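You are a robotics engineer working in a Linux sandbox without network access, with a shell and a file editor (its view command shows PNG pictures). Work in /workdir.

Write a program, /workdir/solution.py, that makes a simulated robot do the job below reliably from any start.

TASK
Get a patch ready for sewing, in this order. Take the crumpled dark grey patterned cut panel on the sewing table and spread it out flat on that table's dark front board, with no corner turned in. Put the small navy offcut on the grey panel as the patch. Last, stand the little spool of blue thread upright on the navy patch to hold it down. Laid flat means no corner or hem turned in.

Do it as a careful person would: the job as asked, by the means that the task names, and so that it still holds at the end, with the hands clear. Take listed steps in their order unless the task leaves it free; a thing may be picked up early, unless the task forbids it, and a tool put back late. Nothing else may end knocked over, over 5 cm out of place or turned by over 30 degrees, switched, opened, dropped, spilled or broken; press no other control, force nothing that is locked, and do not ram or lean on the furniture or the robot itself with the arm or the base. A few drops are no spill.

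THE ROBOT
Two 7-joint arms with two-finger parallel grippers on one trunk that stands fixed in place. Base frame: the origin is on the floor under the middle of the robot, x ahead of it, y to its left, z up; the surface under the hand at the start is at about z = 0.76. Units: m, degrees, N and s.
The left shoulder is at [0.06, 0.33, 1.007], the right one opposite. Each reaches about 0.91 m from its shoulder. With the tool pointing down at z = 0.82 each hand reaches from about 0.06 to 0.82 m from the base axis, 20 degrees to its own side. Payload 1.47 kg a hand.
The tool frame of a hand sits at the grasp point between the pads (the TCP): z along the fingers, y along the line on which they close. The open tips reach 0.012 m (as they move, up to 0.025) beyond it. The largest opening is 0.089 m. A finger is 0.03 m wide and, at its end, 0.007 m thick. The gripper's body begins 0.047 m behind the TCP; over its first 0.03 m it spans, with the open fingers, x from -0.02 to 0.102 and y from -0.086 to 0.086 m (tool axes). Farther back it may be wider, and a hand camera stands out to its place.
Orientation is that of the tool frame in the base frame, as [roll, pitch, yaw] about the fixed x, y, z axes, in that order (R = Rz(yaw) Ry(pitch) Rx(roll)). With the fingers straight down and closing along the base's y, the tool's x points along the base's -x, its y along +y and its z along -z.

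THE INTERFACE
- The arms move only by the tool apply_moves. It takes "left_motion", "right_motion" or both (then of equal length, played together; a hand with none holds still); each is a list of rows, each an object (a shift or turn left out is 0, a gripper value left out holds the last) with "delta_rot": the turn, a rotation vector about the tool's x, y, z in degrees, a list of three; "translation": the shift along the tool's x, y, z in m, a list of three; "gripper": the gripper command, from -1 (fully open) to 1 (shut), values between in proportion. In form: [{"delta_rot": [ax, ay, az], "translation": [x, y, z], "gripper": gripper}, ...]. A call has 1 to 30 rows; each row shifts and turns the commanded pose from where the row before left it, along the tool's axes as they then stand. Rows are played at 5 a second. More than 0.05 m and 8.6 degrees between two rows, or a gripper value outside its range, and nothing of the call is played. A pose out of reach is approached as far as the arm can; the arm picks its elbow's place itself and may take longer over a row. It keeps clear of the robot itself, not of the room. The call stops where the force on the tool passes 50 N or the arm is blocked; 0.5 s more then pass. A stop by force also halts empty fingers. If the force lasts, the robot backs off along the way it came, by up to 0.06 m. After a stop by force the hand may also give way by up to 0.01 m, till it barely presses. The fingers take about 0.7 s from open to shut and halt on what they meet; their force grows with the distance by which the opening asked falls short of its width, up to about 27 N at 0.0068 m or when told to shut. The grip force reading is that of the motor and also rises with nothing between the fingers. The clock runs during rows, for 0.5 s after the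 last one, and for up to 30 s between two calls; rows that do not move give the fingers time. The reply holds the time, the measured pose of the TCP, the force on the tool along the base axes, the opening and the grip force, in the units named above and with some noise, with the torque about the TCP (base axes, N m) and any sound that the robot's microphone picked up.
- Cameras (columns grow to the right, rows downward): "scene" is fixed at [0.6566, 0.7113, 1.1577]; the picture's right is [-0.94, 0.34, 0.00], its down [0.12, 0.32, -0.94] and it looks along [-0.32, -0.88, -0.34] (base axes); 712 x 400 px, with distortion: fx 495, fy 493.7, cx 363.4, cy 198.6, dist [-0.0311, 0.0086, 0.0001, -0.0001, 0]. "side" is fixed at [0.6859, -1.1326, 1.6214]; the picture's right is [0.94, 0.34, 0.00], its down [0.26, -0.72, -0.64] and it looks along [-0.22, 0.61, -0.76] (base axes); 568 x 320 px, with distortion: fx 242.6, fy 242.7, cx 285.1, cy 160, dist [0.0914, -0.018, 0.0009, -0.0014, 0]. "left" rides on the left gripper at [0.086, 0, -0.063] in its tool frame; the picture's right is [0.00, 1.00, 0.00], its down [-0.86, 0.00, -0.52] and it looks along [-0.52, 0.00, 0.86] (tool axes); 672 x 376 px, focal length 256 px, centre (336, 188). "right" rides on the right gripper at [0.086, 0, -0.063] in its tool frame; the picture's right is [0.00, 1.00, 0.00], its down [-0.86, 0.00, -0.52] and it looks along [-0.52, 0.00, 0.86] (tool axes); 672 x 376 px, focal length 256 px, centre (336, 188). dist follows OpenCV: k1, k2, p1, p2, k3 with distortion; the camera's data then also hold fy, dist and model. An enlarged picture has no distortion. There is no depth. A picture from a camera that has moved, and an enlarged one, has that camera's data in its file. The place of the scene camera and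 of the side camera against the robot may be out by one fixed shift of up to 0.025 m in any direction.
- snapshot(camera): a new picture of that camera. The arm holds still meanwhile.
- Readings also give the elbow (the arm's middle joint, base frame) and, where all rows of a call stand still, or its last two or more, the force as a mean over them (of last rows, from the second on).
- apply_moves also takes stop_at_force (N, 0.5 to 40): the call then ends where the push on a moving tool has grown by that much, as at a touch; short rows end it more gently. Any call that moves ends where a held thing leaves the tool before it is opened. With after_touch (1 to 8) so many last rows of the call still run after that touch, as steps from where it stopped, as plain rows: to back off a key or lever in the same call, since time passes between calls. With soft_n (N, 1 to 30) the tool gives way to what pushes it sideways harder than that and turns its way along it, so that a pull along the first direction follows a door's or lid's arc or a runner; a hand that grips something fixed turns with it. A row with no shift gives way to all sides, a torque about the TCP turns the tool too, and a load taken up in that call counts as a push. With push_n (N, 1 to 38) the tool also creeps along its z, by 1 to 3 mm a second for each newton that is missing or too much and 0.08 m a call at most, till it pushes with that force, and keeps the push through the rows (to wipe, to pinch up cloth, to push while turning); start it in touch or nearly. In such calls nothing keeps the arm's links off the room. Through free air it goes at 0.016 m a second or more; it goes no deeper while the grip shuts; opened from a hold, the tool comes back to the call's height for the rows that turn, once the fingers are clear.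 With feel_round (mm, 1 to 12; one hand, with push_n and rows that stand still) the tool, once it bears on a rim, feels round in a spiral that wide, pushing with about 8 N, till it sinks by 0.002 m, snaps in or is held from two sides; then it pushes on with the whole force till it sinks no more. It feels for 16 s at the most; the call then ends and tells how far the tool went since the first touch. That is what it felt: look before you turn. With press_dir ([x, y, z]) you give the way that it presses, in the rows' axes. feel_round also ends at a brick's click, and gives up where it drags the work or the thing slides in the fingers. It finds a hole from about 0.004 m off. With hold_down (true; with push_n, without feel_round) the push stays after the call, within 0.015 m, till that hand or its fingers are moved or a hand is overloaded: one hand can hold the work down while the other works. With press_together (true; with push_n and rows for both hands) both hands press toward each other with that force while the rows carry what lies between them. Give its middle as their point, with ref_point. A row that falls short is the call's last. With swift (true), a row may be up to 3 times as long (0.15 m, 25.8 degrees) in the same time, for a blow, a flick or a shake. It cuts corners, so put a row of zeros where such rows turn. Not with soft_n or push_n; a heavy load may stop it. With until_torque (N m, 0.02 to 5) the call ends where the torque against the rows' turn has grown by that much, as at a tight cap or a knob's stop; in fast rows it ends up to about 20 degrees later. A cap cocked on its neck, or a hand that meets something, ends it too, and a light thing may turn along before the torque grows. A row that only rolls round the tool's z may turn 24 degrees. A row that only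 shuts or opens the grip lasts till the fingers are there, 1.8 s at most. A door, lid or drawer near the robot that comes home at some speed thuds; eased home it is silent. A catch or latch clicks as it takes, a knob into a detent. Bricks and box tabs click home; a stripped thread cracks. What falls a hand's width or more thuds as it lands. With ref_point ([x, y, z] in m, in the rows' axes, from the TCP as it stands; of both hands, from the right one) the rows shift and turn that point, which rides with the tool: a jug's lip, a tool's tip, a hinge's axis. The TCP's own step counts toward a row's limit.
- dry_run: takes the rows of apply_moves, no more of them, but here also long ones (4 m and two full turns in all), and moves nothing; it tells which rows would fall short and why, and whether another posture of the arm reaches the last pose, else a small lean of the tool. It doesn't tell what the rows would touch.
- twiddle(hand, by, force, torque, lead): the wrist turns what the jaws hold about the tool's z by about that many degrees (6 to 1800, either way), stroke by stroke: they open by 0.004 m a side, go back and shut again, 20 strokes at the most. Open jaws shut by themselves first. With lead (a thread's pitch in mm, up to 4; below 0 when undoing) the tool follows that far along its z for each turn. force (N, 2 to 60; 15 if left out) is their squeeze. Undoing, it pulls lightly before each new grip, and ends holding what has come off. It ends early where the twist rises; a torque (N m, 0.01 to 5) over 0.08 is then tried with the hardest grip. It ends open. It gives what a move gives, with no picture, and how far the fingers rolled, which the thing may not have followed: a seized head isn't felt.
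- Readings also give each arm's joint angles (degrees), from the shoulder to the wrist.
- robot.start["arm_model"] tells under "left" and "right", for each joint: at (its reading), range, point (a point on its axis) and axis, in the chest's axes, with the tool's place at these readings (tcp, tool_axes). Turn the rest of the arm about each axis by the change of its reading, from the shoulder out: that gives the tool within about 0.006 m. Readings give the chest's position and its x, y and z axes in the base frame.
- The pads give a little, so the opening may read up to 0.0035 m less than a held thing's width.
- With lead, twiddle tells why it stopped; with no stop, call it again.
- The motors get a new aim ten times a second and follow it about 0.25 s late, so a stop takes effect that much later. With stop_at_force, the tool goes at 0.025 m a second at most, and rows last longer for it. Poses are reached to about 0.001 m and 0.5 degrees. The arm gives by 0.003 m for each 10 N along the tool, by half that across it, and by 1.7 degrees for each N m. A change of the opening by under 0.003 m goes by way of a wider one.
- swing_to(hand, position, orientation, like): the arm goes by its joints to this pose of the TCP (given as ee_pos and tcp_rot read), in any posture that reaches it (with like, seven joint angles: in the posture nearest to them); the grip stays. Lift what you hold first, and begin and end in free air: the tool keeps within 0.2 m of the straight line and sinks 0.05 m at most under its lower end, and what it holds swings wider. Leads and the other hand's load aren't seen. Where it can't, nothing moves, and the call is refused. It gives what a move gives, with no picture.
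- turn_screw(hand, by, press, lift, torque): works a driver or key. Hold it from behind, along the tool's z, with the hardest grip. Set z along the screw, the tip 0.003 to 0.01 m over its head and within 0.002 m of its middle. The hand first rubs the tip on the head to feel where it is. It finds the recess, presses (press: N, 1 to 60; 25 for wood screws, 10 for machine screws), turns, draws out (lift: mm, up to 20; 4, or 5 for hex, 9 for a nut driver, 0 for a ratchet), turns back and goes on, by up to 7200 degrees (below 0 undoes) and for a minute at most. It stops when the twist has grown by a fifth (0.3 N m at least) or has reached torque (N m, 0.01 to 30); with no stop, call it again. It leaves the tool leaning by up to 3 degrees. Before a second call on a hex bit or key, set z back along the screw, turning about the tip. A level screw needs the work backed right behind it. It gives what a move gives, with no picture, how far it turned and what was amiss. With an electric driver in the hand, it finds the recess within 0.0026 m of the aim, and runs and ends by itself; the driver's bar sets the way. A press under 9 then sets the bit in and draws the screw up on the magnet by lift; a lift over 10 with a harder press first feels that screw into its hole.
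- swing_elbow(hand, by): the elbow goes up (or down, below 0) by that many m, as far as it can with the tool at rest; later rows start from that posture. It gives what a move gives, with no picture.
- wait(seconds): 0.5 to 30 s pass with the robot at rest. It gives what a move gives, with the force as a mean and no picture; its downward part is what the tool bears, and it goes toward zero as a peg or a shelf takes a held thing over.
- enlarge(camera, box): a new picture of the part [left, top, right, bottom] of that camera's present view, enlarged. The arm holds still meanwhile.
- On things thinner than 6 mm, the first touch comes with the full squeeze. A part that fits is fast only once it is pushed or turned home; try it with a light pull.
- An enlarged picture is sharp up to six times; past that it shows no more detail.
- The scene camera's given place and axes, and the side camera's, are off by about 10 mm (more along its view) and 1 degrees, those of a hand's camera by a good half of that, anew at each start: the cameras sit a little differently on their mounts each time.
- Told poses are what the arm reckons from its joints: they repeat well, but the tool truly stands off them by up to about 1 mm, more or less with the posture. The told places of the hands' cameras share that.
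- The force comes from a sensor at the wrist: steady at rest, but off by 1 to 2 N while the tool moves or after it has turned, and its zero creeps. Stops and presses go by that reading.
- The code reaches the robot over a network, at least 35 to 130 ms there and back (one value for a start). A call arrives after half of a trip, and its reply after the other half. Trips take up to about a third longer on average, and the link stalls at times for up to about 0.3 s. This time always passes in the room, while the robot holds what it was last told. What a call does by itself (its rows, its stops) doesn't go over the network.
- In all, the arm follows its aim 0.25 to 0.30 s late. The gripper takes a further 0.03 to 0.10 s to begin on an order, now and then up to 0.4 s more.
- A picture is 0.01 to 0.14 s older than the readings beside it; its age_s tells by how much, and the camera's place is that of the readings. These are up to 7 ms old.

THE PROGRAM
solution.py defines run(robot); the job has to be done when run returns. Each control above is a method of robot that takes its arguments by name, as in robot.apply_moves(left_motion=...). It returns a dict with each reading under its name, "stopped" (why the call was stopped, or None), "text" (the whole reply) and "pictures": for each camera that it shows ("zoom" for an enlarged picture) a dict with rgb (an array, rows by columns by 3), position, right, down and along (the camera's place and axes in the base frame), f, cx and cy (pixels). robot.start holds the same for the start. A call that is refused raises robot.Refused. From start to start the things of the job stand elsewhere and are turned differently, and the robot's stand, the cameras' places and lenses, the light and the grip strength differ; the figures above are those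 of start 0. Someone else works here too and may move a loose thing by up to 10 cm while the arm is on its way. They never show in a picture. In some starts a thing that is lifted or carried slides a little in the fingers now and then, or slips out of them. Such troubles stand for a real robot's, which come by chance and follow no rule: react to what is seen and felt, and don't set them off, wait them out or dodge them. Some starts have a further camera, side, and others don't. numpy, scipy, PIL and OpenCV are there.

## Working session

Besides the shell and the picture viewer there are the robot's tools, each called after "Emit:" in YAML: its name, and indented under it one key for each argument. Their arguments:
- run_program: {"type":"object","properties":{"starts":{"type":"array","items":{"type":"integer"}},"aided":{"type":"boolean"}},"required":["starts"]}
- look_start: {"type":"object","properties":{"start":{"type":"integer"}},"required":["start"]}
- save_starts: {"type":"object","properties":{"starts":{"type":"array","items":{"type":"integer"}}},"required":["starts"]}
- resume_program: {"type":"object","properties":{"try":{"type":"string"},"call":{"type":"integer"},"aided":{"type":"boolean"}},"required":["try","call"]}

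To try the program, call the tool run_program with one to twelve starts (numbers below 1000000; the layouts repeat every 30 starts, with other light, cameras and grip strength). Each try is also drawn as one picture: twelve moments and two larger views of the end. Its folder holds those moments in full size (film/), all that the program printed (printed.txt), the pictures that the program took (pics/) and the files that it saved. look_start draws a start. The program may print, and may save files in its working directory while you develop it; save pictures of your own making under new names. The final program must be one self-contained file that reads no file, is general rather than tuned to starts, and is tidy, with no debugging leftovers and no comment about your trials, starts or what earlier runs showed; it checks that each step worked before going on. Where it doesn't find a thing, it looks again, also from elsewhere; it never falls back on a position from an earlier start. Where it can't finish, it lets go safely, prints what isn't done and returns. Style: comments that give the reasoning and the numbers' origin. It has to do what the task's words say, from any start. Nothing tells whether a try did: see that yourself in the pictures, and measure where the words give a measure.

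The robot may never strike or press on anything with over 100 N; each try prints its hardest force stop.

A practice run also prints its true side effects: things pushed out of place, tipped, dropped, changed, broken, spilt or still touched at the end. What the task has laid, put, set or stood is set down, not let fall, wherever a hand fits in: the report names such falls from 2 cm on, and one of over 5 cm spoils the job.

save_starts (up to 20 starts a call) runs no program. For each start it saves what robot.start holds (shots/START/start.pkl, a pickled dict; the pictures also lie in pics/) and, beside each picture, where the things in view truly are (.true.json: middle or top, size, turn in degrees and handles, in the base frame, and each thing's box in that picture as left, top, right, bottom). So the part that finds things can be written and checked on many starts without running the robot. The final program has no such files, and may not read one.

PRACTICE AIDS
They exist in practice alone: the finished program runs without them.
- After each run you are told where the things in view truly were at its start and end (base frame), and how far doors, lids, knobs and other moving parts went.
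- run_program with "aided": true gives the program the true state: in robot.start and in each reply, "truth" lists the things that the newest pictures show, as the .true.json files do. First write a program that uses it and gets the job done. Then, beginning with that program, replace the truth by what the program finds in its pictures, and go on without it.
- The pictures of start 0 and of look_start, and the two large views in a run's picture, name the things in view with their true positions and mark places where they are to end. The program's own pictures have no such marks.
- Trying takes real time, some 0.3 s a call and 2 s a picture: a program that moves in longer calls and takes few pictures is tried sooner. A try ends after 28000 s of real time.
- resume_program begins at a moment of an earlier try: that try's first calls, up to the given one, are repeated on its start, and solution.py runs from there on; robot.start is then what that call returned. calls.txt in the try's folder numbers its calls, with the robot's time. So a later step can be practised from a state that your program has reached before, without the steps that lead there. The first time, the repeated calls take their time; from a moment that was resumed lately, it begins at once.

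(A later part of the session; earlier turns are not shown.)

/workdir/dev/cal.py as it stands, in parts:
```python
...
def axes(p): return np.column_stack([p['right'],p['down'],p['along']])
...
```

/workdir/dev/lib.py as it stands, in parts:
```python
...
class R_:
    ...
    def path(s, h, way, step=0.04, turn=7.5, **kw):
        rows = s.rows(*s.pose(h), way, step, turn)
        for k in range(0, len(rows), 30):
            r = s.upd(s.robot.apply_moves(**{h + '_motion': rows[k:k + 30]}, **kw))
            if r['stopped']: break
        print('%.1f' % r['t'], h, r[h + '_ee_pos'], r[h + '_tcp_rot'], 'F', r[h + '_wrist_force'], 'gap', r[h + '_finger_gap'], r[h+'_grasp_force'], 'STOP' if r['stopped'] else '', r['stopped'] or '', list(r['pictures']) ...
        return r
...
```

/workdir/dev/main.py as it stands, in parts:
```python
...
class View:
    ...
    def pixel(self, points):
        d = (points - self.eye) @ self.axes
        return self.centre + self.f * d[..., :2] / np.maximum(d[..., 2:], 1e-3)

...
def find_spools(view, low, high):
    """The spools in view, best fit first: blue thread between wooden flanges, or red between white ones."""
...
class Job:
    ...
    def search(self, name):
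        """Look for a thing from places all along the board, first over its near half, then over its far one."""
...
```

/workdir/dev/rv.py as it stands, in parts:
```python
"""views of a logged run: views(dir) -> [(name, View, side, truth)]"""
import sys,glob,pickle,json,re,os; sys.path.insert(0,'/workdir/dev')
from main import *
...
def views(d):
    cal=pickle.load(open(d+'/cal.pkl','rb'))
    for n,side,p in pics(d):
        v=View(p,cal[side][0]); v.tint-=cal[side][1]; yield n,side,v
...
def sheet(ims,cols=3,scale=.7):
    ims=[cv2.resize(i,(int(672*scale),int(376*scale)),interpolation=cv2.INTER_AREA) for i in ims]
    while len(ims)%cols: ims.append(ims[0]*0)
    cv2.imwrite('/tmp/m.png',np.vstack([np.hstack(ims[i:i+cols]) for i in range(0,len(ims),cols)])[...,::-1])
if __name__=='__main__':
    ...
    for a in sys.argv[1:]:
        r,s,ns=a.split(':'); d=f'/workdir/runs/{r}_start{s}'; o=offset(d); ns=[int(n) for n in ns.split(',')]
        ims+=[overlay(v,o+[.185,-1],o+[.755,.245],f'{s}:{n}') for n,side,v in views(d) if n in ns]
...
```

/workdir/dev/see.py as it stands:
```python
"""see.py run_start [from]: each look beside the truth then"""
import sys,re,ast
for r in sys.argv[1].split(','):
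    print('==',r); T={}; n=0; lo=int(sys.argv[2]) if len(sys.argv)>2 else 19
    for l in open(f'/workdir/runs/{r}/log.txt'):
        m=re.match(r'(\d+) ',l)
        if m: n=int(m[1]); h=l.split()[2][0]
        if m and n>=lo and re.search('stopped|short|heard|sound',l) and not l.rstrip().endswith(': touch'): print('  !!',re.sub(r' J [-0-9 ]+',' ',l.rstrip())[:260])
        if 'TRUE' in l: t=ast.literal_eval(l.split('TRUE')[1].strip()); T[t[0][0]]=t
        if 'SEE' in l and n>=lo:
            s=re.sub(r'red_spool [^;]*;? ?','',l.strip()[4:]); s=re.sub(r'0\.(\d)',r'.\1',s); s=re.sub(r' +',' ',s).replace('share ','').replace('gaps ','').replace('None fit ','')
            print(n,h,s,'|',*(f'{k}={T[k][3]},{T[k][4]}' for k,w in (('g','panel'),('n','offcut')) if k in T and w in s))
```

Emit:
run_program:
  starts: [0,9,23,28,5]
  aided: true

```text
start 0: the program ran to its end; ended at 267 s after 190 calls; force stops 0; side effects: spool blue tipped; picture: runs/018_start0/film.png
truly, at the start (base frame, m): grey cut panel middle [0.582, 0.131, 0.769], its own corners [[0.505, 0.182, 0.76], [0.5, 0.08, 0.76], [0.653, 0.084, 0.76], [0.665, 0.165, 0.761]], 59% lying open; dark front board top [0.355, -0.41, 0.76], turned -90.0 degrees; navy offcut middle [0.38, -0.292, 0.761], its own corners [[0.341, -0.264, 0.76], [0.349, -0.323, 0.761], [0.418, -0.321, 0.76], [0.41, -0.263, 0.767]], 100% lying open; thread spool middle [0.334, -0.098, 0.781], turned -67.0 degrees; left needle tension knob middle [0.608, -0.453, 1.031], turned to 90.0 degrees (shut 0.0, open 180.0); pair of shorts middle [0.64, -0.014, 0.773], its own corners (two of the hem, then the upper outer ends) [[0.463, 0.1, 0.762], [0.475, -0.155, 0.763], [0.81, -0.078, 0.792], [0.812, 0.074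, 0.778]], the middle of its top edge [0.807, -0.004, 0.768], 67% lying open; phone connector middle [0.553, 0.201, 0.763], turned -90.0 degrees; oil filler lid middle [0.686, -0.335, 1.058], turned to -0.0 degrees (shut 0.0, open 110.0); middle needle tension knob middle [0.608, -0.475, 0.979], turned to 90.0 degrees (shut 0.0, open 180.0); small printed cut panel middle [0.685, 0.057, 0.768], its own corners [[0.616, 0.111, 0.791], [0.602, 0.006, 0.76], [0.755, 0.014, 0.761], [0.756, 0.137, 0.773]], 60% lying open; foot pressure knob middle [0.702, -0.199, 1.074], turned to 90.0 degrees (shut 0.0, open 180.0); phone middle [0.605, -0.274, 0.818], turned 90.0 degrees; large thread cone middle [0.687, 0.302, 1.004], turned -90.0 degrees; needle bar middle [0.688, -0.202, 0.883], slid to 0.0 (shut 0.0, open 0.018); right needle tension knob middle [0.614, -0.495, 0.936], turned to 90.0 degrees (shut 0.0, open 180.0); thread spool middle [0.305, -0.46, 0.781], turned -90.0 degrees
truly, at the end (base frame, m): grey cut panel middle [0.356, 0.047, 0.761], its own corners [[0.268, 0.114, 0.761], [0.278, -0.029, 0.763], [0.443, -0.021, 0.763], [0.432, 0.124, 0.761]], 100% lying open; dark front board top [0.355, -0.41, 0.76], turned -90.0 degrees; navy offcut middle [0.356, 0.05, 0.762], its own corners [[0.315, 0.075, 0.763], [0.327, 0.018, 0.764], [0.395, 0.024, 0.761], [0.385, 0.082, 0.763]], 100% lying open; thread spool middle [0.341, 0.054, 0.785], turned 94.0 degrees; phone connector middle [0.553, 0.201, 0.763], turned -89.0 degrees; pair of shorts middle [0.64, -0.014, 0.773], its own corners (two of the hem, then the upper outer ends) [[0.462, 0.1, 0.762], [0.475, -0.155, 0.763], [0.81, -0.078, 0.792], [0.812, 0.074, 0.778]], the middle of its top edge [0.807,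 -0.004, 0.768], 68% lying open; large thread cone middle [0.687, 0.302, 1.004], turned -90.0 degrees; red cut panel middle [0.621, 0.396, 0.77], its own corners [[0.538, 0.44, 0.76], [0.552, 0.272, 0.76], [0.689, 0.362, 0.796], [0.701, 0.495, 0.76]], 54% lying open; small printed cut panel middle [0.685, 0.059, 0.767], its own corners [[0.605, 0.129, 0.763], [0.602, 0.006, 0.76], [0.755, 0.014, 0.761], [0.758, 0.136, 0.774]], 64% lying open; charging cable middle [0.709, 0.197, 0.796]; foot pressure knob middle [0.702, -0.199, 1.074], turned to 90.0 degrees (shut 0.0, open 180.0); phone middle [0.605, -0.274, 0.818], turned 90.0 degrees; mottled offcut middle [0.704, 0.312, 0.772], its own corners [[0.639, 0.345, 0.76], [0.637, 0.276, 0.766], [0.757, 0.276, 0.795], [0.759, 0.372, 0.762]], 54% lying open
truly, parts that move: left needle tension knob turns from 0 (shut) to 180 (open) degrees: 90 at the start, 90 to 90 on the way, 90 at the end; oil filler lid turns from 0 (shut) to 110 (open) degrees: -0 at the start, -0 to -0 on the way, -0 at the end; middle needle tension knob turns from 0 (shut) to 180 (open) degrees: 90 at the start, 90 to 90 on the way, 90 at the end; foot pressure knob turns from 0 (shut) to 180 (open) degrees: 90 at the start, 90 to 90 on the way, 90 at the end; needle bar slides from 0 (shut) to 18 (open) mm: 0 at the start, 0 to 0 on the way, 0 at the end; right needle tension knob turns from 0 (shut) to 180 (open) degrees: 90 at the start, 90 to 90 on the way, 90 at the end; looper cover door turns from 0 (shut) to 80 (open) degrees: -0 at the start, -0 to -0 on the way, -0 at the end; spreader tension knob turns from 0 (shut) to 180 (open) degrees: 90 at the start, 90 to 90 on the way, 90 at the end
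Not done: laying the navy patch on it, standing the blue spool on the patch (the spool could not be pinned down).

start 9: the program ran to its end; ended at 294 s after 215 calls; force stops 0; side effects: none; picture: runs/018_start9/film.png
truly, at the start (base frame, m): grey cut panel middle [0.632, 0.081, 0.769], its own corners [[0.555, 0.132, 0.76], [0.55, 0.03, 0.76], [0.703, 0.034, 0.76], [0.715, 0.115, 0.761]], 59% lying open; dark front board top [0.405, -0.46, 0.76], turned -90.0 degrees; navy offcut middle [0.43, -0.342, 0.761], its own corners [[0.391, -0.314, 0.76], [0.399, -0.373, 0.761], [0.468, -0.371, 0.76], [0.46, -0.313, 0.767]], 100% lying open; thread spool middle [0.358, -0.161, 0.781], turned -137.0 degrees; left needle tension knob middle [0.658, -0.503, 1.031], turned to 90.0 degrees (shut 0.0, open 180.0); phone connector middle [0.603, 0.151, 0.763], turned -90.0 degrees; middle needle tension knob middle [0.658, -0.525, 0.979], turned to 90.0 degrees (shut 0.0, open 180.0); phone middle [0.655, -0.324, 0.818], turned 90.0 degrees; oil filler lid middle [0.736, -0.385, 1.058], turned to -0.0 degrees (shut 0.0, open 110.0); pair of shorts middle [0.69, -0.064, 0.773], its own corners (two of the hem, then the upper outer ends) [[0.513, 0.05, 0.762], [0.525, -0.205, 0.763], [0.86, -0.128, 0.792], [0.862, 0.024, 0.778]], the middle of its top edge [0.857, -0.054, 0.768], 67% lying open; thread spool middle [0.355, -0.553, 0.781], turned -90.0 degrees; right needle tension knob middle [0.664, -0.545, 0.936], turned to 90.0 degrees (shut 0.0, open 180.0); large thread cone middle [0.737, 0.252, 1.004], turned -90.0 degrees; small printed cut panel middle [0.735, 0.007, 0.768], its own corners [[0.666, 0.061, 0.791], [0.652, -0.044,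 0.76], [0.805, -0.036, 0.761], [0.806, 0.087, 0.773]], 60% lying open; needle bar middle [0.738, -0.252, 0.883], slid to 0.0 (shut 0.0, open 0.018); looper cover door middle [0.676, -0.446, 0.812], turned to -0.0 degrees (shut 0.0, open 80.0)
truly, at the end (base frame, m): grey cut panel middle [0.382, 0.021, 0.761], its own corners [[0.295, 0.087, 0.761], [0.304, -0.056, 0.762], [0.469, -0.047, 0.763], [0.457, 0.097, 0.762]], 99% lying open; dark front board top [0.405, -0.46, 0.76], turned -90.0 degrees; navy offcut middle [0.381, 0.022, 0.762], its own corners [[0.348, 0.057, 0.763], [0.345, -0.003, 0.764], [0.414, -0.012, 0.761], [0.417, 0.047, 0.764]], 100% lying open; thread spool middle [0.38, 0.021, 0.783], turned -138.0 degrees; phone connector middle [0.603, 0.151, 0.763], turned -89.0 degrees; pair of shorts middle [0.69, -0.064, 0.773], its own corners (two of the hem, then the upper outer ends) [[0.51, 0.048, 0.762], [0.525, -0.205, 0.763], [0.86, -0.128, 0.792], [0.862, 0.024, 0.778]], the middle of its top edge [0.857, -0.054, 0.768], 68% lying open; small printed cut panel middle [0.735, 0.009, 0.767], its own corners [[0.655, 0.078, 0.763], [0.652, -0.044, 0.76], [0.805, -0.036, 0.761], [0.808, 0.086, 0.774]], 64% lying open; large thread cone middle [0.737, 0.252, 1.004], turned -90.0 degrees; charging cable middle [0.759, 0.147, 0.796]; red cut panel middle [0.671, 0.346, 0.77], its own corners [[0.588, 0.39, 0.76], [0.602, 0.222, 0.76], [0.739, 0.311, 0.796], [0.751, 0.445, 0.76]], 54% lying open; phone middle [0.655, -0.324, 0.818], turned 90.0 degrees
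truly, parts that move: left needle tension knob turns from 0 (shut) to 180 (open) degrees: 90 at the start, 90 to 90 on the way, 90 at the end; middle needle tension knob turns from 0 (shut) to 180 (open) degrees: 90 at the start, 90 to 90 on the way, 90 at the end; oil filler lid turns from 0 (shut) to 110 (open) degrees: -0 at the start, -0 to -0 on the way, -0 at the end; right needle tension knob turns from 0 (shut) to 180 (open) degrees: 90 at the start, 90 to 90 on the way, 90 at the end; needle bar slides from 0 (shut) to 18 (open) mm: 0 at the start, 0 to 0 on the way, 0 at the end; looper cover door turns from 0 (shut) to 80 (open) degrees: -0 at the start, -0 to -0 on the way, -0 at the end; presser foot slides from 0 (shut) to 8 (open) mm: -0 at the start, -0 to -0 on the way, -0 at the end; spreader tension knob turns from 0 (shut) to 180 (open) degrees: 90 at the start, 90 to 90 on the way, 90 at the end
Done: the panel lies flat on the board, the patch on it, and the spool stands on the patch.

start 23: the program ran to its end; ended at 325 s after 226 calls; force stops 0; side effects: none; picture: runs/018_start23/film.png
truly, at the start (base frame, m): grey cut panel middle [0.582, 0.131, 0.769], its own corners [[0.505, 0.182, 0.76], [0.5, 0.08, 0.76], [0.653, 0.084, 0.76], [0.665, 0.165, 0.761]], 59% lying open; dark front board top [0.355, -0.41, 0.76], turned -90.0 degrees; navy offcut middle [0.38, -0.292, 0.761], its own corners [[0.341, -0.264, 0.76], [0.349, -0.323, 0.761], [0.418, -0.321, 0.76], [0.41, -0.263, 0.767]], 100% lying open; thread spool middle [0.407, -0.126, 0.781], turned -161.0 degrees; left needle tension knob middle [0.608, -0.453, 1.031], turned to 90.0 degrees (shut 0.0, open 180.0); middle needle tension knob middle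 [0.608, -0.475, 0.979], turned to 90.0 degrees (shut 0.0, open 180.0); phone connector middle [0.553, 0.201, 0.763], turned -90.0 degrees; oil filler lid middle [0.686, -0.335, 1.058], turned to -0.0 degrees (shut 0.0, open 110.0); large thread cone middle [0.687, 0.302, 1.004], turned -90.0 degrees; thread spool middle [0.253, -0.36, 0.781], turned -90.0 degrees; right needle tension knob middle [0.614, -0.495, 0.936], turned to 90.0 degrees (shut 0.0, open 180.0); phone middle [0.605, -0.274, 0.818], turned 90.0 degrees; pair of shorts middle [0.64, -0.014, 0.773], its own corners (two of the hem, then the upper outer ends) [[0.463, 0.1, 0.762], [0.475, -0.155, 0.763], [0.81, -0.078, 0.792], [0.812, 0.074, 0.778]], the middle of its top edge [0.807, -0.004, 0.768], 67% lying open; spreader tension knob middle [0.613, -0.508, 0.889], turned to 90.0 degrees (shut 0.0, open 180.0); small printed cut panel middle [0.685, 0.057, 0.768], its own corners [[0.616, 0.111, 0.791], [0.602, 0.006, 0.76], [0.755, 0.014, 0.761], [0.756, 0.137, 0.773]], 60% lying open; charging cable middle [0.708, 0.2, 0.799]
truly, at the end (base frame, m): grey cut panel middle [0.319, 0.044, 0.761], its own corners [[0.222, 0.097, 0.763], [0.253, -0.043, 0.762], [0.416, -0.01, 0.763], [0.382, 0.13, 0.76]], 100% lying open; dark front board top [0.355, -0.41, 0.76], turned -90.0 degrees; navy offcut middle [0.319, 0.044, 0.762], its own corners [[0.276, 0.065, 0.761], [0.295, 0.009, 0.766], [0.361, 0.022, 0.761], [0.344, 0.08, 0.763]], 100% lying open; thread spool middle [0.318, 0.044, 0.783], turned -144.0 degrees; phone connector middle [0.553, 0.201, 0.763], turned -89.0 degrees; large thread cone middle [0.687, 0.302, 1.004], turned -90.0 degrees; pair of shorts middle [0.64, -0.014, 0.773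], its own corners (two of the hem, then the upper outer ends) [[0.462, 0.1, 0.762], [0.475, -0.155, 0.763], [0.81, -0.078, 0.792], [0.812, 0.074, 0.778]], the middle of its top edge [0.807, -0.004, 0.768], 68% lying open; red cut panel middle [0.621, 0.396, 0.77], its own corners [[0.538, 0.44, 0.76], [0.552, 0.272, 0.76], [0.689, 0.362, 0.796], [0.701, 0.495, 0.76]], 54% lying open; small printed cut panel middle [0.685, 0.059, 0.767], its own corners [[0.605, 0.129, 0.762], [0.602, 0.006, 0.76], [0.755, 0.014, 0.761], [0.758, 0.136, 0.774]], 64% lying open; charging cable middle [0.709, 0.197, 0.796]; phone middle [0.605, -0.274, 0.818], turned 90.0 degrees; mottled offcut middle [0.704, 0.312, 0.772], its own corners [[0.639, 0.345, 0.76], [0.637, 0.276, 0.766], [0.757, 0.276, 0.795], [0.759, 0.372, 0.762]], 54% lying open
truly, parts that move: left needle tension knob turns from 0 (shut) to 180 (open) degrees: 90 at the start, 90 to 90 on the way, 90 at the end; middle needle tension knob turns from 0 (shut) to 180 (open) degrees: 90 at the start, 90 to 90 on the way, 90 at the end; oil filler lid turns from 0 (shut) to 110 (open) degrees: -0 at the start, -0 to -0 on the way, -0 at the end; right needle tension knob turns from 0 (shut) to 180 (open) degrees: 90 at the start, 90 to 90 on the way, 90 at the end; spreader tension knob turns from 0 (shut) to 180 (open) degrees: 90 at the start, 90 to 90 on the way, 90 at the end; looper cover door turns from 0 (shut) to 80 (open) degrees: -0 at the start, -0 to -0 on the way, -0 at the end; looper tension knob turns from 0 (shut) to 180 (open) degrees: 90 at the start, 90 to 90 on the way, 90 at the end; needle bar slides from 0 (shut) to 18 (open) mm: 0 at the start, 0 to 0 on the way, 0 at the end
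Done: the panel lies flat on the board, the patch on it, and the spool stands on the patch.

start 28: the program ran to its end; ended at 499 s after 310 calls; force stops 0; side effects: spool blue tipped; picture: runs/018_start28/film.png
truly, at the start (base frame, m): grey cut panel middle [0.582, 0.181, 0.769], its own corners [[0.505, 0.232, 0.76], [0.5, 0.13, 0.76], [0.653, 0.134, 0.76], [0.665, 0.215, 0.761]], 59% lying open; dark front board top [0.355, -0.36, 0.76], turned -90.0 degrees; navy offcut middle [0.38, -0.242, 0.761], its own corners [[0.341, -0.214, 0.76], [0.349, -0.273, 0.761], [0.418, -0.271, 0.76], [0.41, -0.213, 0.767]], 100% lying open; thread spool middle [0.298, -0.168, 0.781], turned -160.0 degrees; left needle tension knob middle [0.608, -0.403, 1.031], turned to 90.0 degrees (shut 0.0, open 180.0); middle needle tension knob middle [0.608, -0.425, 0.979], turned to 90.0 degrees (shut 0.0, open 180.0); oil filler lid middle [0.686, -0.285, 1.058], turned to -0.0 degrees (shut 0.0, open 110.0); thread spool middle [0.305, -0.382, 0.781], turned -90.0 degrees; right needle tension knob middle [0.614, -0.445, 0.936], turned to 90.0 degrees (shut 0.0, open 180.0); phone connector middle [0.553, 0.251, 0.763], turned -90.0 degrees; pair of shorts middle [0.64, 0.036, 0.773], its own corners (two of the hem, then the upper outer ends) [[0.463, 0.15, 0.762], [0.476, -0.105, 0.763], [0.81, -0.028, 0.792], [0.812, 0.124, 0.778]], the middle of its top edge [0.807, 0.046, 0.768], 67% lying open; large thread cone middle [0.687, 0.352, 1.004], turned -90.0 degrees; phone middle [0.605, -0.224, 0.818], turned 90.0 degrees; spreader tension knob middle [0.613, -0.458, 0.889], turned to 90.0 degrees (shut 0.0, open 180.0); foot pressure knob middle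 [0.702, -0.149, 1.074], turned to 90.0 degrees (shut 0.0, open 180.0); small printed cut panel middle [0.685, 0.107, 0.768], its own corners [[0.616, 0.161, 0.791], [0.602, 0.056, 0.76], [0.755, 0.064, 0.761], [0.756, 0.187, 0.773]], 60% lying open
truly, at the end (base frame, m): grey cut panel middle [0.334, 0.122, 0.761], its own corners [[0.246, 0.193, 0.76], [0.252, 0.048, 0.763], [0.418, 0.051, 0.763], [0.412, 0.196, 0.76]], 100% lying open; dark front board top [0.355, -0.36, 0.76], turned -90.0 degrees; navy offcut middle [0.326, 0.131, 0.762], its own corners [[0.279, 0.121, 0.763], [0.328, 0.087, 0.761], [0.372, 0.141, 0.762], [0.323, 0.175, 0.761]], 100% lying open; thread spool middle [0.396, 0.006, 0.774], turned 149.0 degrees; pair of shorts middle [0.64, 0.036, 0.773], its own corners (two of the hem, then the upper outer ends) [[0.461, 0.148, 0.762], [0.476, -0.105, 0.763], [0.81, -0.028, 0.792], [0.812, 0.124, 0.778]], the middle of its top edge [0.807, 0.046, 0.768], 68% lying open; phone middle [0.605, -0.224, 0.818], turned 90.0 degrees; presser foot middle [0.697, -0.152, 0.853], slid to -0.0 (shut 0.0, open 0.008); phone connector middle [0.553, 0.251, 0.763], turned -89.0 degrees; small printed cut panel middle [0.685, 0.109, 0.767], its own corners [[0.605, 0.179, 0.763], [0.602, 0.056, 0.76], [0.755, 0.064, 0.761], [0.759, 0.186, 0.774]], 64% lying open; large thread cone middle [0.687, 0.352, 1.004], turned -90.0 degrees; narrow printed cut panel middle [0.731, 0.009, 0.77], its own corners [[0.653, 0.082, 0.769], [0.68, -0.062, 0.785], [0.805, -0.039, 0.791], [0.782, 0.067, 0.783]], 57% lying open; red cut panel middle [0.621, 0.446, 0.77], its own corners [[0.538, 0.49, 0.76], [0.552, 0.322, 0.76], [0.689, 0.412, 0.796], [0.701, 0.545, 0.76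]], 54% lying open; oil filler lid middle [0.686, -0.285, 1.058], turned to -0.0 degrees (shut 0.0, open 110.0); charging cable middle [0.709, 0.247, 0.796]; folded steel cover middle [0.593, -0.328, 0.764], turned -90.0 degrees; looper cover door middle [0.626, -0.346, 0.812], turned to -0.0 degrees (shut 0.0, open 80.0)
truly, parts that move: left needle tension knob turns from 0 (shut) to 180 (open) degrees: 90 at the start, 90 to 90 on the way, 90 at the end; middle needle tension knob turns from 0 (shut) to 180 (open) degrees: 90 at the start, 90 to 90 on the way, 90 at the end; oil filler lid turns from 0 (shut) to 110 (open) degrees: -0 at the start, -0 to -0 on the way, -0 at the end; right needle tension knob turns from 0 (shut) to 180 (open) degrees: 90 at the start, 90 to 90 on the way, 90 at the end; spreader tension knob turns from 0 (shut) to 180 (open) degrees: 90 at the start, 90 to 90 on the way, 90 at the end; foot pressure knob turns from 0 (shut) to 180 (open) degrees: 90 at the start, 90 to 90 on the way, 90 at the end; looper tension knob turns from 0 (shut) to 180 (open) degrees: 90 at the start, 90 to 90 on the way, 90 at the end; looper cover door turns from 0 (shut) to 80 (open) degrees: -0 at the start, -0 to -0 on the way, -0 at the end
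Not done: standing the blue spool on the patch (the spool could not be pinned down).

start 5: the program ran to its end; ended at 332 s after 247 calls; force stops 0; side effects: spool blue tipped; picture: runs/018_start5/film.png
truly, at the start (base frame, m): grey cut panel middle [0.632, 0.131, 0.769], its own corners [[0.555, 0.182, 0.76], [0.55, 0.08, 0.76], [0.703, 0.084, 0.76], [0.715, 0.165, 0.761]], 59% lying open; dark front board top [0.405, -0.41, 0.76], turned -90.0 degrees; navy offcut middle [0.43, -0.292, 0.761], its own corners [[0.391, -0.264, 0.76], [0.399, -0.323, 0.761], [0.468, -0.321, 0.76], [0.46, -0.263, 0.767]], 100% lying open; thread spool middle [0.35, -0.331, 0.781], turned 94.0 degrees; thread spool middle [0.516, -0.36, 0.781], turned -90.0 degrees; left needle tension knob middle [0.658, -0.453, 1.031], turned to 90.0 degrees (shut 0.0, open 180.0); middle needle tension knob middle [0.658, -0.475, 0.979], turned to 90.0 degrees (shut 0.0, open 180.0); right needle tension knob middle [0.664, -0.495, 0.936], turned to 90.0 degrees (shut 0.0, open 180.0); phone middle [0.655, -0.274, 0.818], turned 90.0 degrees; oil filler lid middle [0.736, -0.335, 1.058], turned to -0.0 degrees (shut 0.0, open 110.0); spreader tension knob middle [0.663, -0.508, 0.889], turned to 90.0 degrees (shut 0.0, open 180.0); looper cover door middle [0.676, -0.396, 0.812], turned to -0.0 degrees (shut 0.0, open 80.0); looper tension knob middle [0.654, -0.516, 0.851], turned to 90.0 degrees (shut 0.0, open 180.0); folded steel cover middle [0.643, -0.378, 0.764], turned -90.0 degrees; foot pressure knob middle [0.752, -0.199, 1.074], turned to 90.0 degrees (shut 0.0, open 180.0); needle bar middle [0.738, -0.202, 0.883], slid to 0.0 (shut 0.0, open 0.018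)
truly, at the end (base frame, m): grey cut panel middle [0.396, 0.06, 0.761], its own corners [[0.342, 0.159, 0.767], [0.295, 0.023, 0.762], [0.447, -0.038, 0.763], [0.495, 0.099, 0.76]], 100% lying open; dark front board top [0.405, -0.41, 0.76], turned -90.0 degrees; navy offcut middle [0.394, 0.046, 0.762], its own corners [[0.347, 0.053, 0.762], [0.38, 0.005, 0.765], [0.441, 0.039, 0.761], [0.407, 0.087, 0.763]], 100% lying open; thread spool middle [0.394, 0.045, 0.783], turned -7.0 degrees; phone connector middle [0.603, 0.201, 0.763], turned -89.0 degrees; pair of shorts middle [0.69, -0.014, 0.773], its own corners (two of the hem, then the upper outer ends) [[0.512, 0.1, 0.762], [0.525, -0.155, 0.763], [0.86, -0.078, 0.792], [0.862, 0.074, 0.778]], the middle of its top edge [0.857, -0.004, 0.768], 68% lying open; small printed cut panel middle [0.735, 0.059, 0.767], its own corners [[0.655, 0.129, 0.763], [0.652, 0.006, 0.76], [0.805, 0.014, 0.761], [0.809, 0.136, 0.774]], 64% lying open; large thread cone middle [0.737, 0.302, 1.004], turned -90.0 degrees; charging cable middle [0.759, 0.197, 0.796]; red cut panel middle [0.671, 0.396, 0.77], its own corners [[0.588, 0.44, 0.76], [0.602, 0.272, 0.76], [0.739, 0.361, 0.796], [0.751, 0.495, 0.76]], 54% lying open; needle bar middle [0.738, -0.202, 0.883], slid to 0.0 (shut 0.0, open 0.018); narrow printed cut panel middle [0.781, -0.041, 0.77], its own corners [[0.703, 0.032, 0.769], [0.73, -0.112, 0.785], [0.855, -0.089, 0.791], [0.832, 0.017, 0.783]], 57% lying open; foot pressure knob middle [0.752, -0.199, 1.074], turned to 90.0 degrees (shut 0.0, open 180.0); presser foot middle [0.747, -0.202, 0.853], slid to -0.0 (shut 0.0, open 0.008); phone middle [0.655, -0.274, 0.818], turned 90.0 degrees
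truly, parts that move: left needle tension knob turns from 0 (shut) to 180 (open) degrees: 90 at the start, 90 to 90 on the way, 90 at the end; middle needle tension knob turns from 0 (shut) to 180 (open) degrees: 90 at the start, 90 to 90 on the way, 90 at the end; right needle tension knob turns from 0 (shut) to 180 (open) degrees: 90 at the start, 90 to 90 on the way, 90 at the end; oil filler lid turns from 0 (shut) to 110 (open) degrees: -0 at the start, -0 to -0 on the way, -0 at the end; spreader tension knob turns from 0 (shut) to 180 (open) degrees: 90 at the start, 90 to 90 on the way, 90 at the end; looper cover door turns from 0 (shut) to 80 (open) degrees: -0 at the start, -0 to -0 on the way, -0 at the end; looper tension knob turns from 0 (shut) to 180 (open) degrees: 90 at the start, 90 to 90 on the way, 90 at the end; foot pressure knob turns from 0 (shut) to 180 (open) degrees: 90 at the start, 90 to 90 on the way, 90 at the end
Done: the panel lies flat on the board, the patch on it, and the spool stands on the patch.
```

```bash
cd /workdir; for s in 0 28 5 9 23; do n=$(grep -B40 "FAULT KNOCK$" runs/018_start$s/log.txt | grep -oE '^[0-9]+' | tail -1); python3 dev/see.py 018_start$s $n | sed -E 's/(offcut|panel) \[[^;|]*[;|]//g; s/[gn]=[0-9.,]+//g' | cut -c1-150 | tr '\n' '~' | sed 's/ *|* *~/ ~ /g; s/  */ /g'; echo; done
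```

```text
== 018_start0 ~ 99 r spool [ .3335 -.0981] .88 ~ 99 r FAULT KNOCK ~ 101 r spool [ .3337 -.0981] .90 ~ 111 r spool [ .3199 -.1079] -3.75 fit .92 ~ 113 r spool [ .3196 -.1083] -5.0 fit .71 ~ 128 r spool [ .3509 -.1009] .99 ~ 130 r spool [ .351 -.1009] .92 ~ 156 r spool [.357 .0496] .99 ~ 156 r FAULT KNOCK2 ~ 158 r spool [.3572 .0495] .96 ~ 168 r spool [.3387 .0553] -12.5 fit .63 ~ 170 r ~ 172 r spool [.3385 .0541] -12.5 fit .68 ~ 174 r ~ 176 r spool [.3387 .0544] -15.0 fit .70 ~ 178 r ~ 180 r spool [.3394 .0545] -1.0 fit .67 ~ 182 r ~ 184 r spool [.339 .0542] -15.0 fit .67 ~ 186 r ~ 188 r spool [.3382 .0541] -15.0 fit .67 ~ 
== 018_start28 ~ 196 r spool [ .2964 -.1726] .77 ~ 196 r FAULT KNOCK ~ 198 r spool [ .2972 -.1674] .89 ~ !! 204 334.8 r [0.2981, -0.1678, 0.8211] [179.7, -48.0, 125.9] F -0.1 gap 0.0 22.7 {'stop_at_force': 3} stopped in row 1 (right hand): the held thin ~ 208 r spool [ .2912 -.1603] -53.75 fit .85 ~ 210 r spool [ .2923 -.1604] -5.0 fit .81 ~ 225 r spool [ .3484 -.0506] .87 ~ 227 r spool [ .2933 -.0325] .95 ~ 229 r spool [ .2655 -.0246] .98 ~ 231 r spool [ .2662 -.0244] .92 ~ 259 r spool [.323 .1353] .90 ~ 259 r FAULT KNOCK2 ~ 261 r spool [.3239 .1357] .95 ~ 271 r spool [.3229 .137 ] -55.0 fit .91 ~ 273 r spool [.3228 .1378] -6.0 fit .91 ~ 275 r spool [.3222 .1363] -57.5 fit .66 ~ !! 284 441.6 r [0.3504, -0.0602, 0.8085] [-180.0, -0.2, 90.0] F 0.0 gap 0.0 22.3 stopped in row 8 (right hand): the held thing left the tool; the co ~ 288 r spool [.3937 .0068] 6.0 fit .95 ~ 290 r ~ 292 r spool [.3942 .0057] 57.5 fit .94 ~ 294 r ~ 296 r spool [.3941 .0063] 6.0 fit .94 ~ 298 r ~ 300 r spool [.3946 .0062] 6.0 fit .95 ~ 302 r ~ 304 r spool [.3939 .0062] 6.0 fit .94 ~ 306 r ~ 308 r spool [.3944 .0062] 58.75 fit .94 ~ 
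== 018_start5 ~ 148 r ~ 148 r FAULT KNOCK ~ 150 r spool [ .3506 -.331 ] .89 ~ 160 r spool [ .3718 -.3915] .93 ~ 162 r spool [ .3723 -.3908] .90 ~ 186 r spool [.3942 .0422] .90 ~ 186 r FAULT KNOCK2 ~ 188 r spool [.3949 .0427] .92 ~ 198 r spool [.3914 .0425] -28.75 fit .90 ~ 200 r spool [.3905 .042 ] -3.0 fit .81 ~ 215 r spool [ .4029 -.0985] .89 ~ 217 r spool [ .404 -.0983] .92 ~ 243 r spool [.3946 .045 ] .94 ~ 245 r spool [.3946 .0449] .94 ~ 
== 018_start9 ~ 91 r spool [ .3593 -.1626] .87 ~ 91 r FAULT KNOCK ~ 93 r spool [ .3114 -.1254] .90 ~ 95 r spool [ .3075 -.1223] .91 ~ 105 r spool [ .2992 -.117 ] -41.25 fit .94 ~ 107 r spool [ .2999 -.1169] -4.0 fit .85 ~ 123 r spool [ .4065 -.1512] .92 ~ 125 r spool [ .4076 -.1502] .94 ~ 151 r spool [.3801 .0227] .97 ~ 151 r FAULT KNOCK2 ~ 153 r spool [.3819 .0227] .97 ~ 163 r spool [.3823 .024 ] -62.5 fit .86 ~ 165 r spool [.3823 .0235] -61.25 fit .78 ~ 181 r spool [ .4053 -.1521] .92 ~ 183 r spool [ .4061 -.1527] .87 ~ 185 r spool [ .4061 -.1512] .89 ~ 211 r spool [.3811 .02 ] .95 ~ 213 r spool [.3812 .0198] .95 ~ 
== 018_start23 ~ 106 r spool [ .4096 -.1265] .92 ~ 106 r FAULT KNOCK ~ 108 r spool [ .407 -.1258] .88 ~ !! 117 183.8 r [0.4008, -0.1296, 0.8558] [-178.4, -47.7, 162.5] F 0.1 gap 0.0887 0.1 the right wrist leant on something, up to 35 N stops so far: 1 ~ 121 r spool [ .3973 -.127 ] -18.75 fit .90 ~ 123 r spool [ .396 -.1262] -2.0 fit .79 ~ 139 r spool [ .3537 -.0897] .90 ~ 141 r spool [ .3536 -.0895] .92 ~ 165 r spool [.3182 .044 ] .96 ~ 165 r FAULT KNOCK2 ~ 167 r spool [.3191 .0441] .95 ~ 177 r spool [.3156 .0475] -18.75 fit .94 ~ 179 r spool [.3156 .0483] -17.5 fit .85 ~ 194 r spool [ .351 -.0974] .92 ~ 196 r spool [ .352 -.0977] .88 ~ 222 r spool [.3188 .0438] .91 ~ 224 r spool [.318 .0443] .96 ~ 
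```

```bash
cd /workdir && cat > dev/crop.py <<'EOF'
import sys; sys.path.insert(0,'/workdir/dev')
from rv import *
import ast
def truth_at(d,call):
    n=0; T=None
    for l in open(d+'/log.txt'):
        m=re.match(r'(\d+) ',l)
        if m: n=int(m[1])
        if n>call: break
        if 'SEE' in l:
            m=re.search(r'(?<!_)spool \[ *([-\d.]+) +([-\d.]+)',l)
            if m: T=[float(m[1]),float(m[2])]
    return T
ims=[]
for a in sys.argv[1:]:
    r,s,ns=a.split(':'); d=f'/workdir/runs/{r}_start{s}'; ns=[int(n) for n in ns.split(',')]
    for n,side,v in views(d):
        if n in ns:
            c=np.append(truth_at(d,n),.778); p=v.pixel(c); h=.05*v.f/((c-v.eye)@v.axes[:,2])
            im=cv2.getRectSubPix(v.rgb.astype(np.uint8),(int(2*h),int(2*h)),tuple(map(float,p)))
            im=cv2.resize(im,(240,240),interpolation=cv2.INTER_CUBIC); cv2.putText(im,f'{s}:{n}',(4,16),0,.6,(255,255,0)); ims.append(im)
while len(ims)%5: ims.append(ims[0]*0)
cv2.imwrite('/tmp/m.png',np.vstack([np.hstack(ims[i:i+5]) for i in range(0,len(ims),5)])[...,::-1])
EOF
python3 dev/crop.py 018:0:111,113,168,170,130 018:28:288,290,271,273,275 018:5:188,198,200,215,217
```

```text
(no output)
```

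View /tmp/m.png

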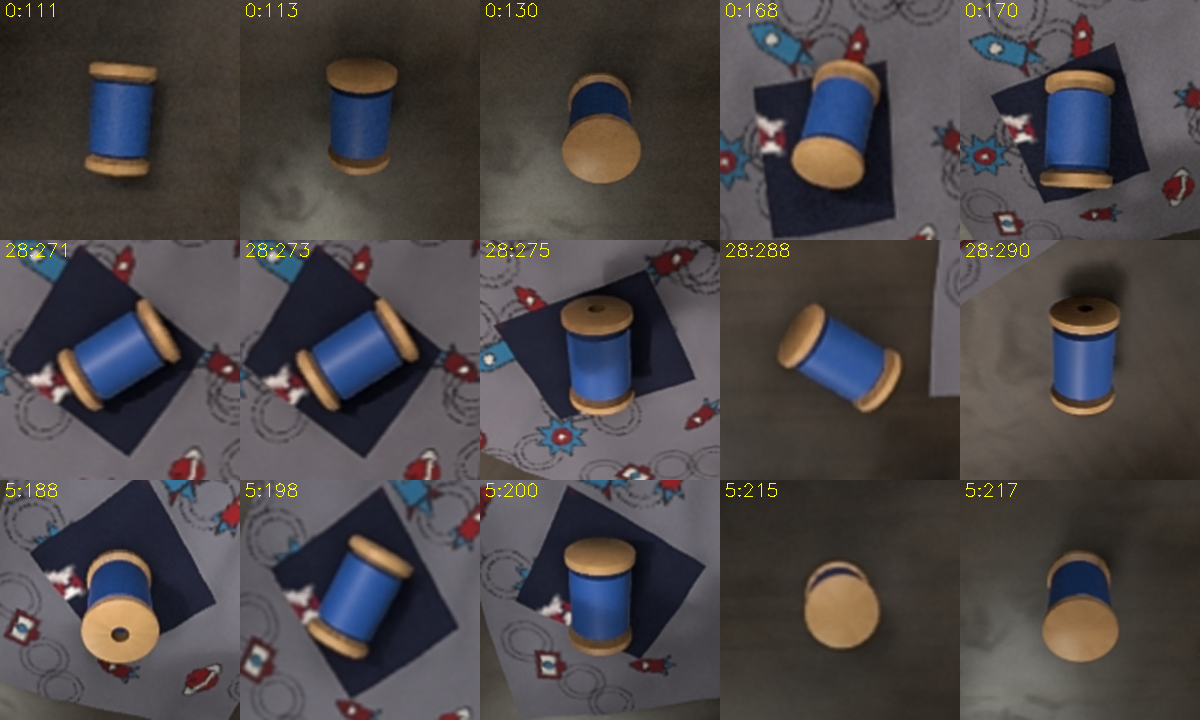

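```bash
cd /workdir && python3 - <<'EOF'
import pickle
s=pickle.load(open('shots/0/start.pkl','rb'))
for h in('left','right'): print(h,s['arm_model'][h]['range'])
EOF
cat > /tmp/d.py <<'EOF'
import sys; sys.path.insert(0,'/workdir/dev')
import main
from rv import *
f=main.fit_spool
ims=[]
def g(view,blob,thread,flange,guess):
    r=f(view,blob,thread,flange,guess); print('    ',blob.sum(),guess.round(3),r[0].round(3),round(r[1],2),round(r[2],2)); g.m=(thread,flange) if g.m is None else g.m; return r
main.fit_spool=g
for d,ns,c in(('018_start0',(168,170),(.339,.054)),('018_start28',(290,),(.394,.006)),('018_start28',(275,),(.322,.137)),('018_start0',(113,),(.32,-.108))):
    for n,side,v in views('/workdir/runs/'+d):
        if n in ns:
            print(d,n); g.m=None; main.find_spools(v,np.array(c)-.04,np.array(c)+.04)
            p=v.pixel(np.append(c,.778)).astype(int); w=np.s_[p[1]-60:p[1]+60,p[0]-60:p[0]+60]
            a=v.rgb[w].astype(np.uint8); b=np.dstack([g.m[1][w]*255,g.m[1][w]*160,g.m[0][w]*255]).astype(np.uint8)
            ims.append(cv2.resize(np.vstack([a,b]),None,fx=2,fy=2,interpolation=0))
cv2.imwrite('/tmp/m.png',np.hstack(ims)[...,::-1])
EOF
python3 /tmp/d.py
```

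```text
left [[-175.0, 175.0], [-116.0, 118.0], [-175.0, 175.0], [-3.0, 181.0], [-175.0, 175.0], [-95.0, 178.0], [-175.0, 175.0]]
right [[-175.0, 175.0], [-116.0, 118.0], [-175.0, 175.0], [-3.0, 181.0], [-175.0, 175.0], [-95.0, 178.0], [-175.0, 175.0]]
018_start0 168
     768 [0.3 0.1] [  0.3   0.1 -12.5] 0.63 0.26
     271 [0.3 0. ] [ 0.3  0.  42.5] 0.18 -0.0
     620 [0.4 0.1] [  0.3   0.1 -13.8] 0.5 0.3
018_start0 170
     2432 [0.3 0.1] [  0.3   0.1 -15. ] 0.55 0.85
     555 [0.3 0. ] [ 0.3  0.  53.8] 0.18 -0.04
018_start28 290
     1038 [0.4 0. ] [ 0.4  0.  58.8] 0.38 -0.43
018_start28 275
     1227 [0.3 0.1] [  0.3   0.1 -57.5] 0.66 -0.25
     532 [0.3 0.2] [  0.3   0.2 -17.5] 0.1 -0.15
018_start0 113
     1697 [ 0.3 -0.1] [ 0.3 -0.1 -5. ] 0.71 0.04
```

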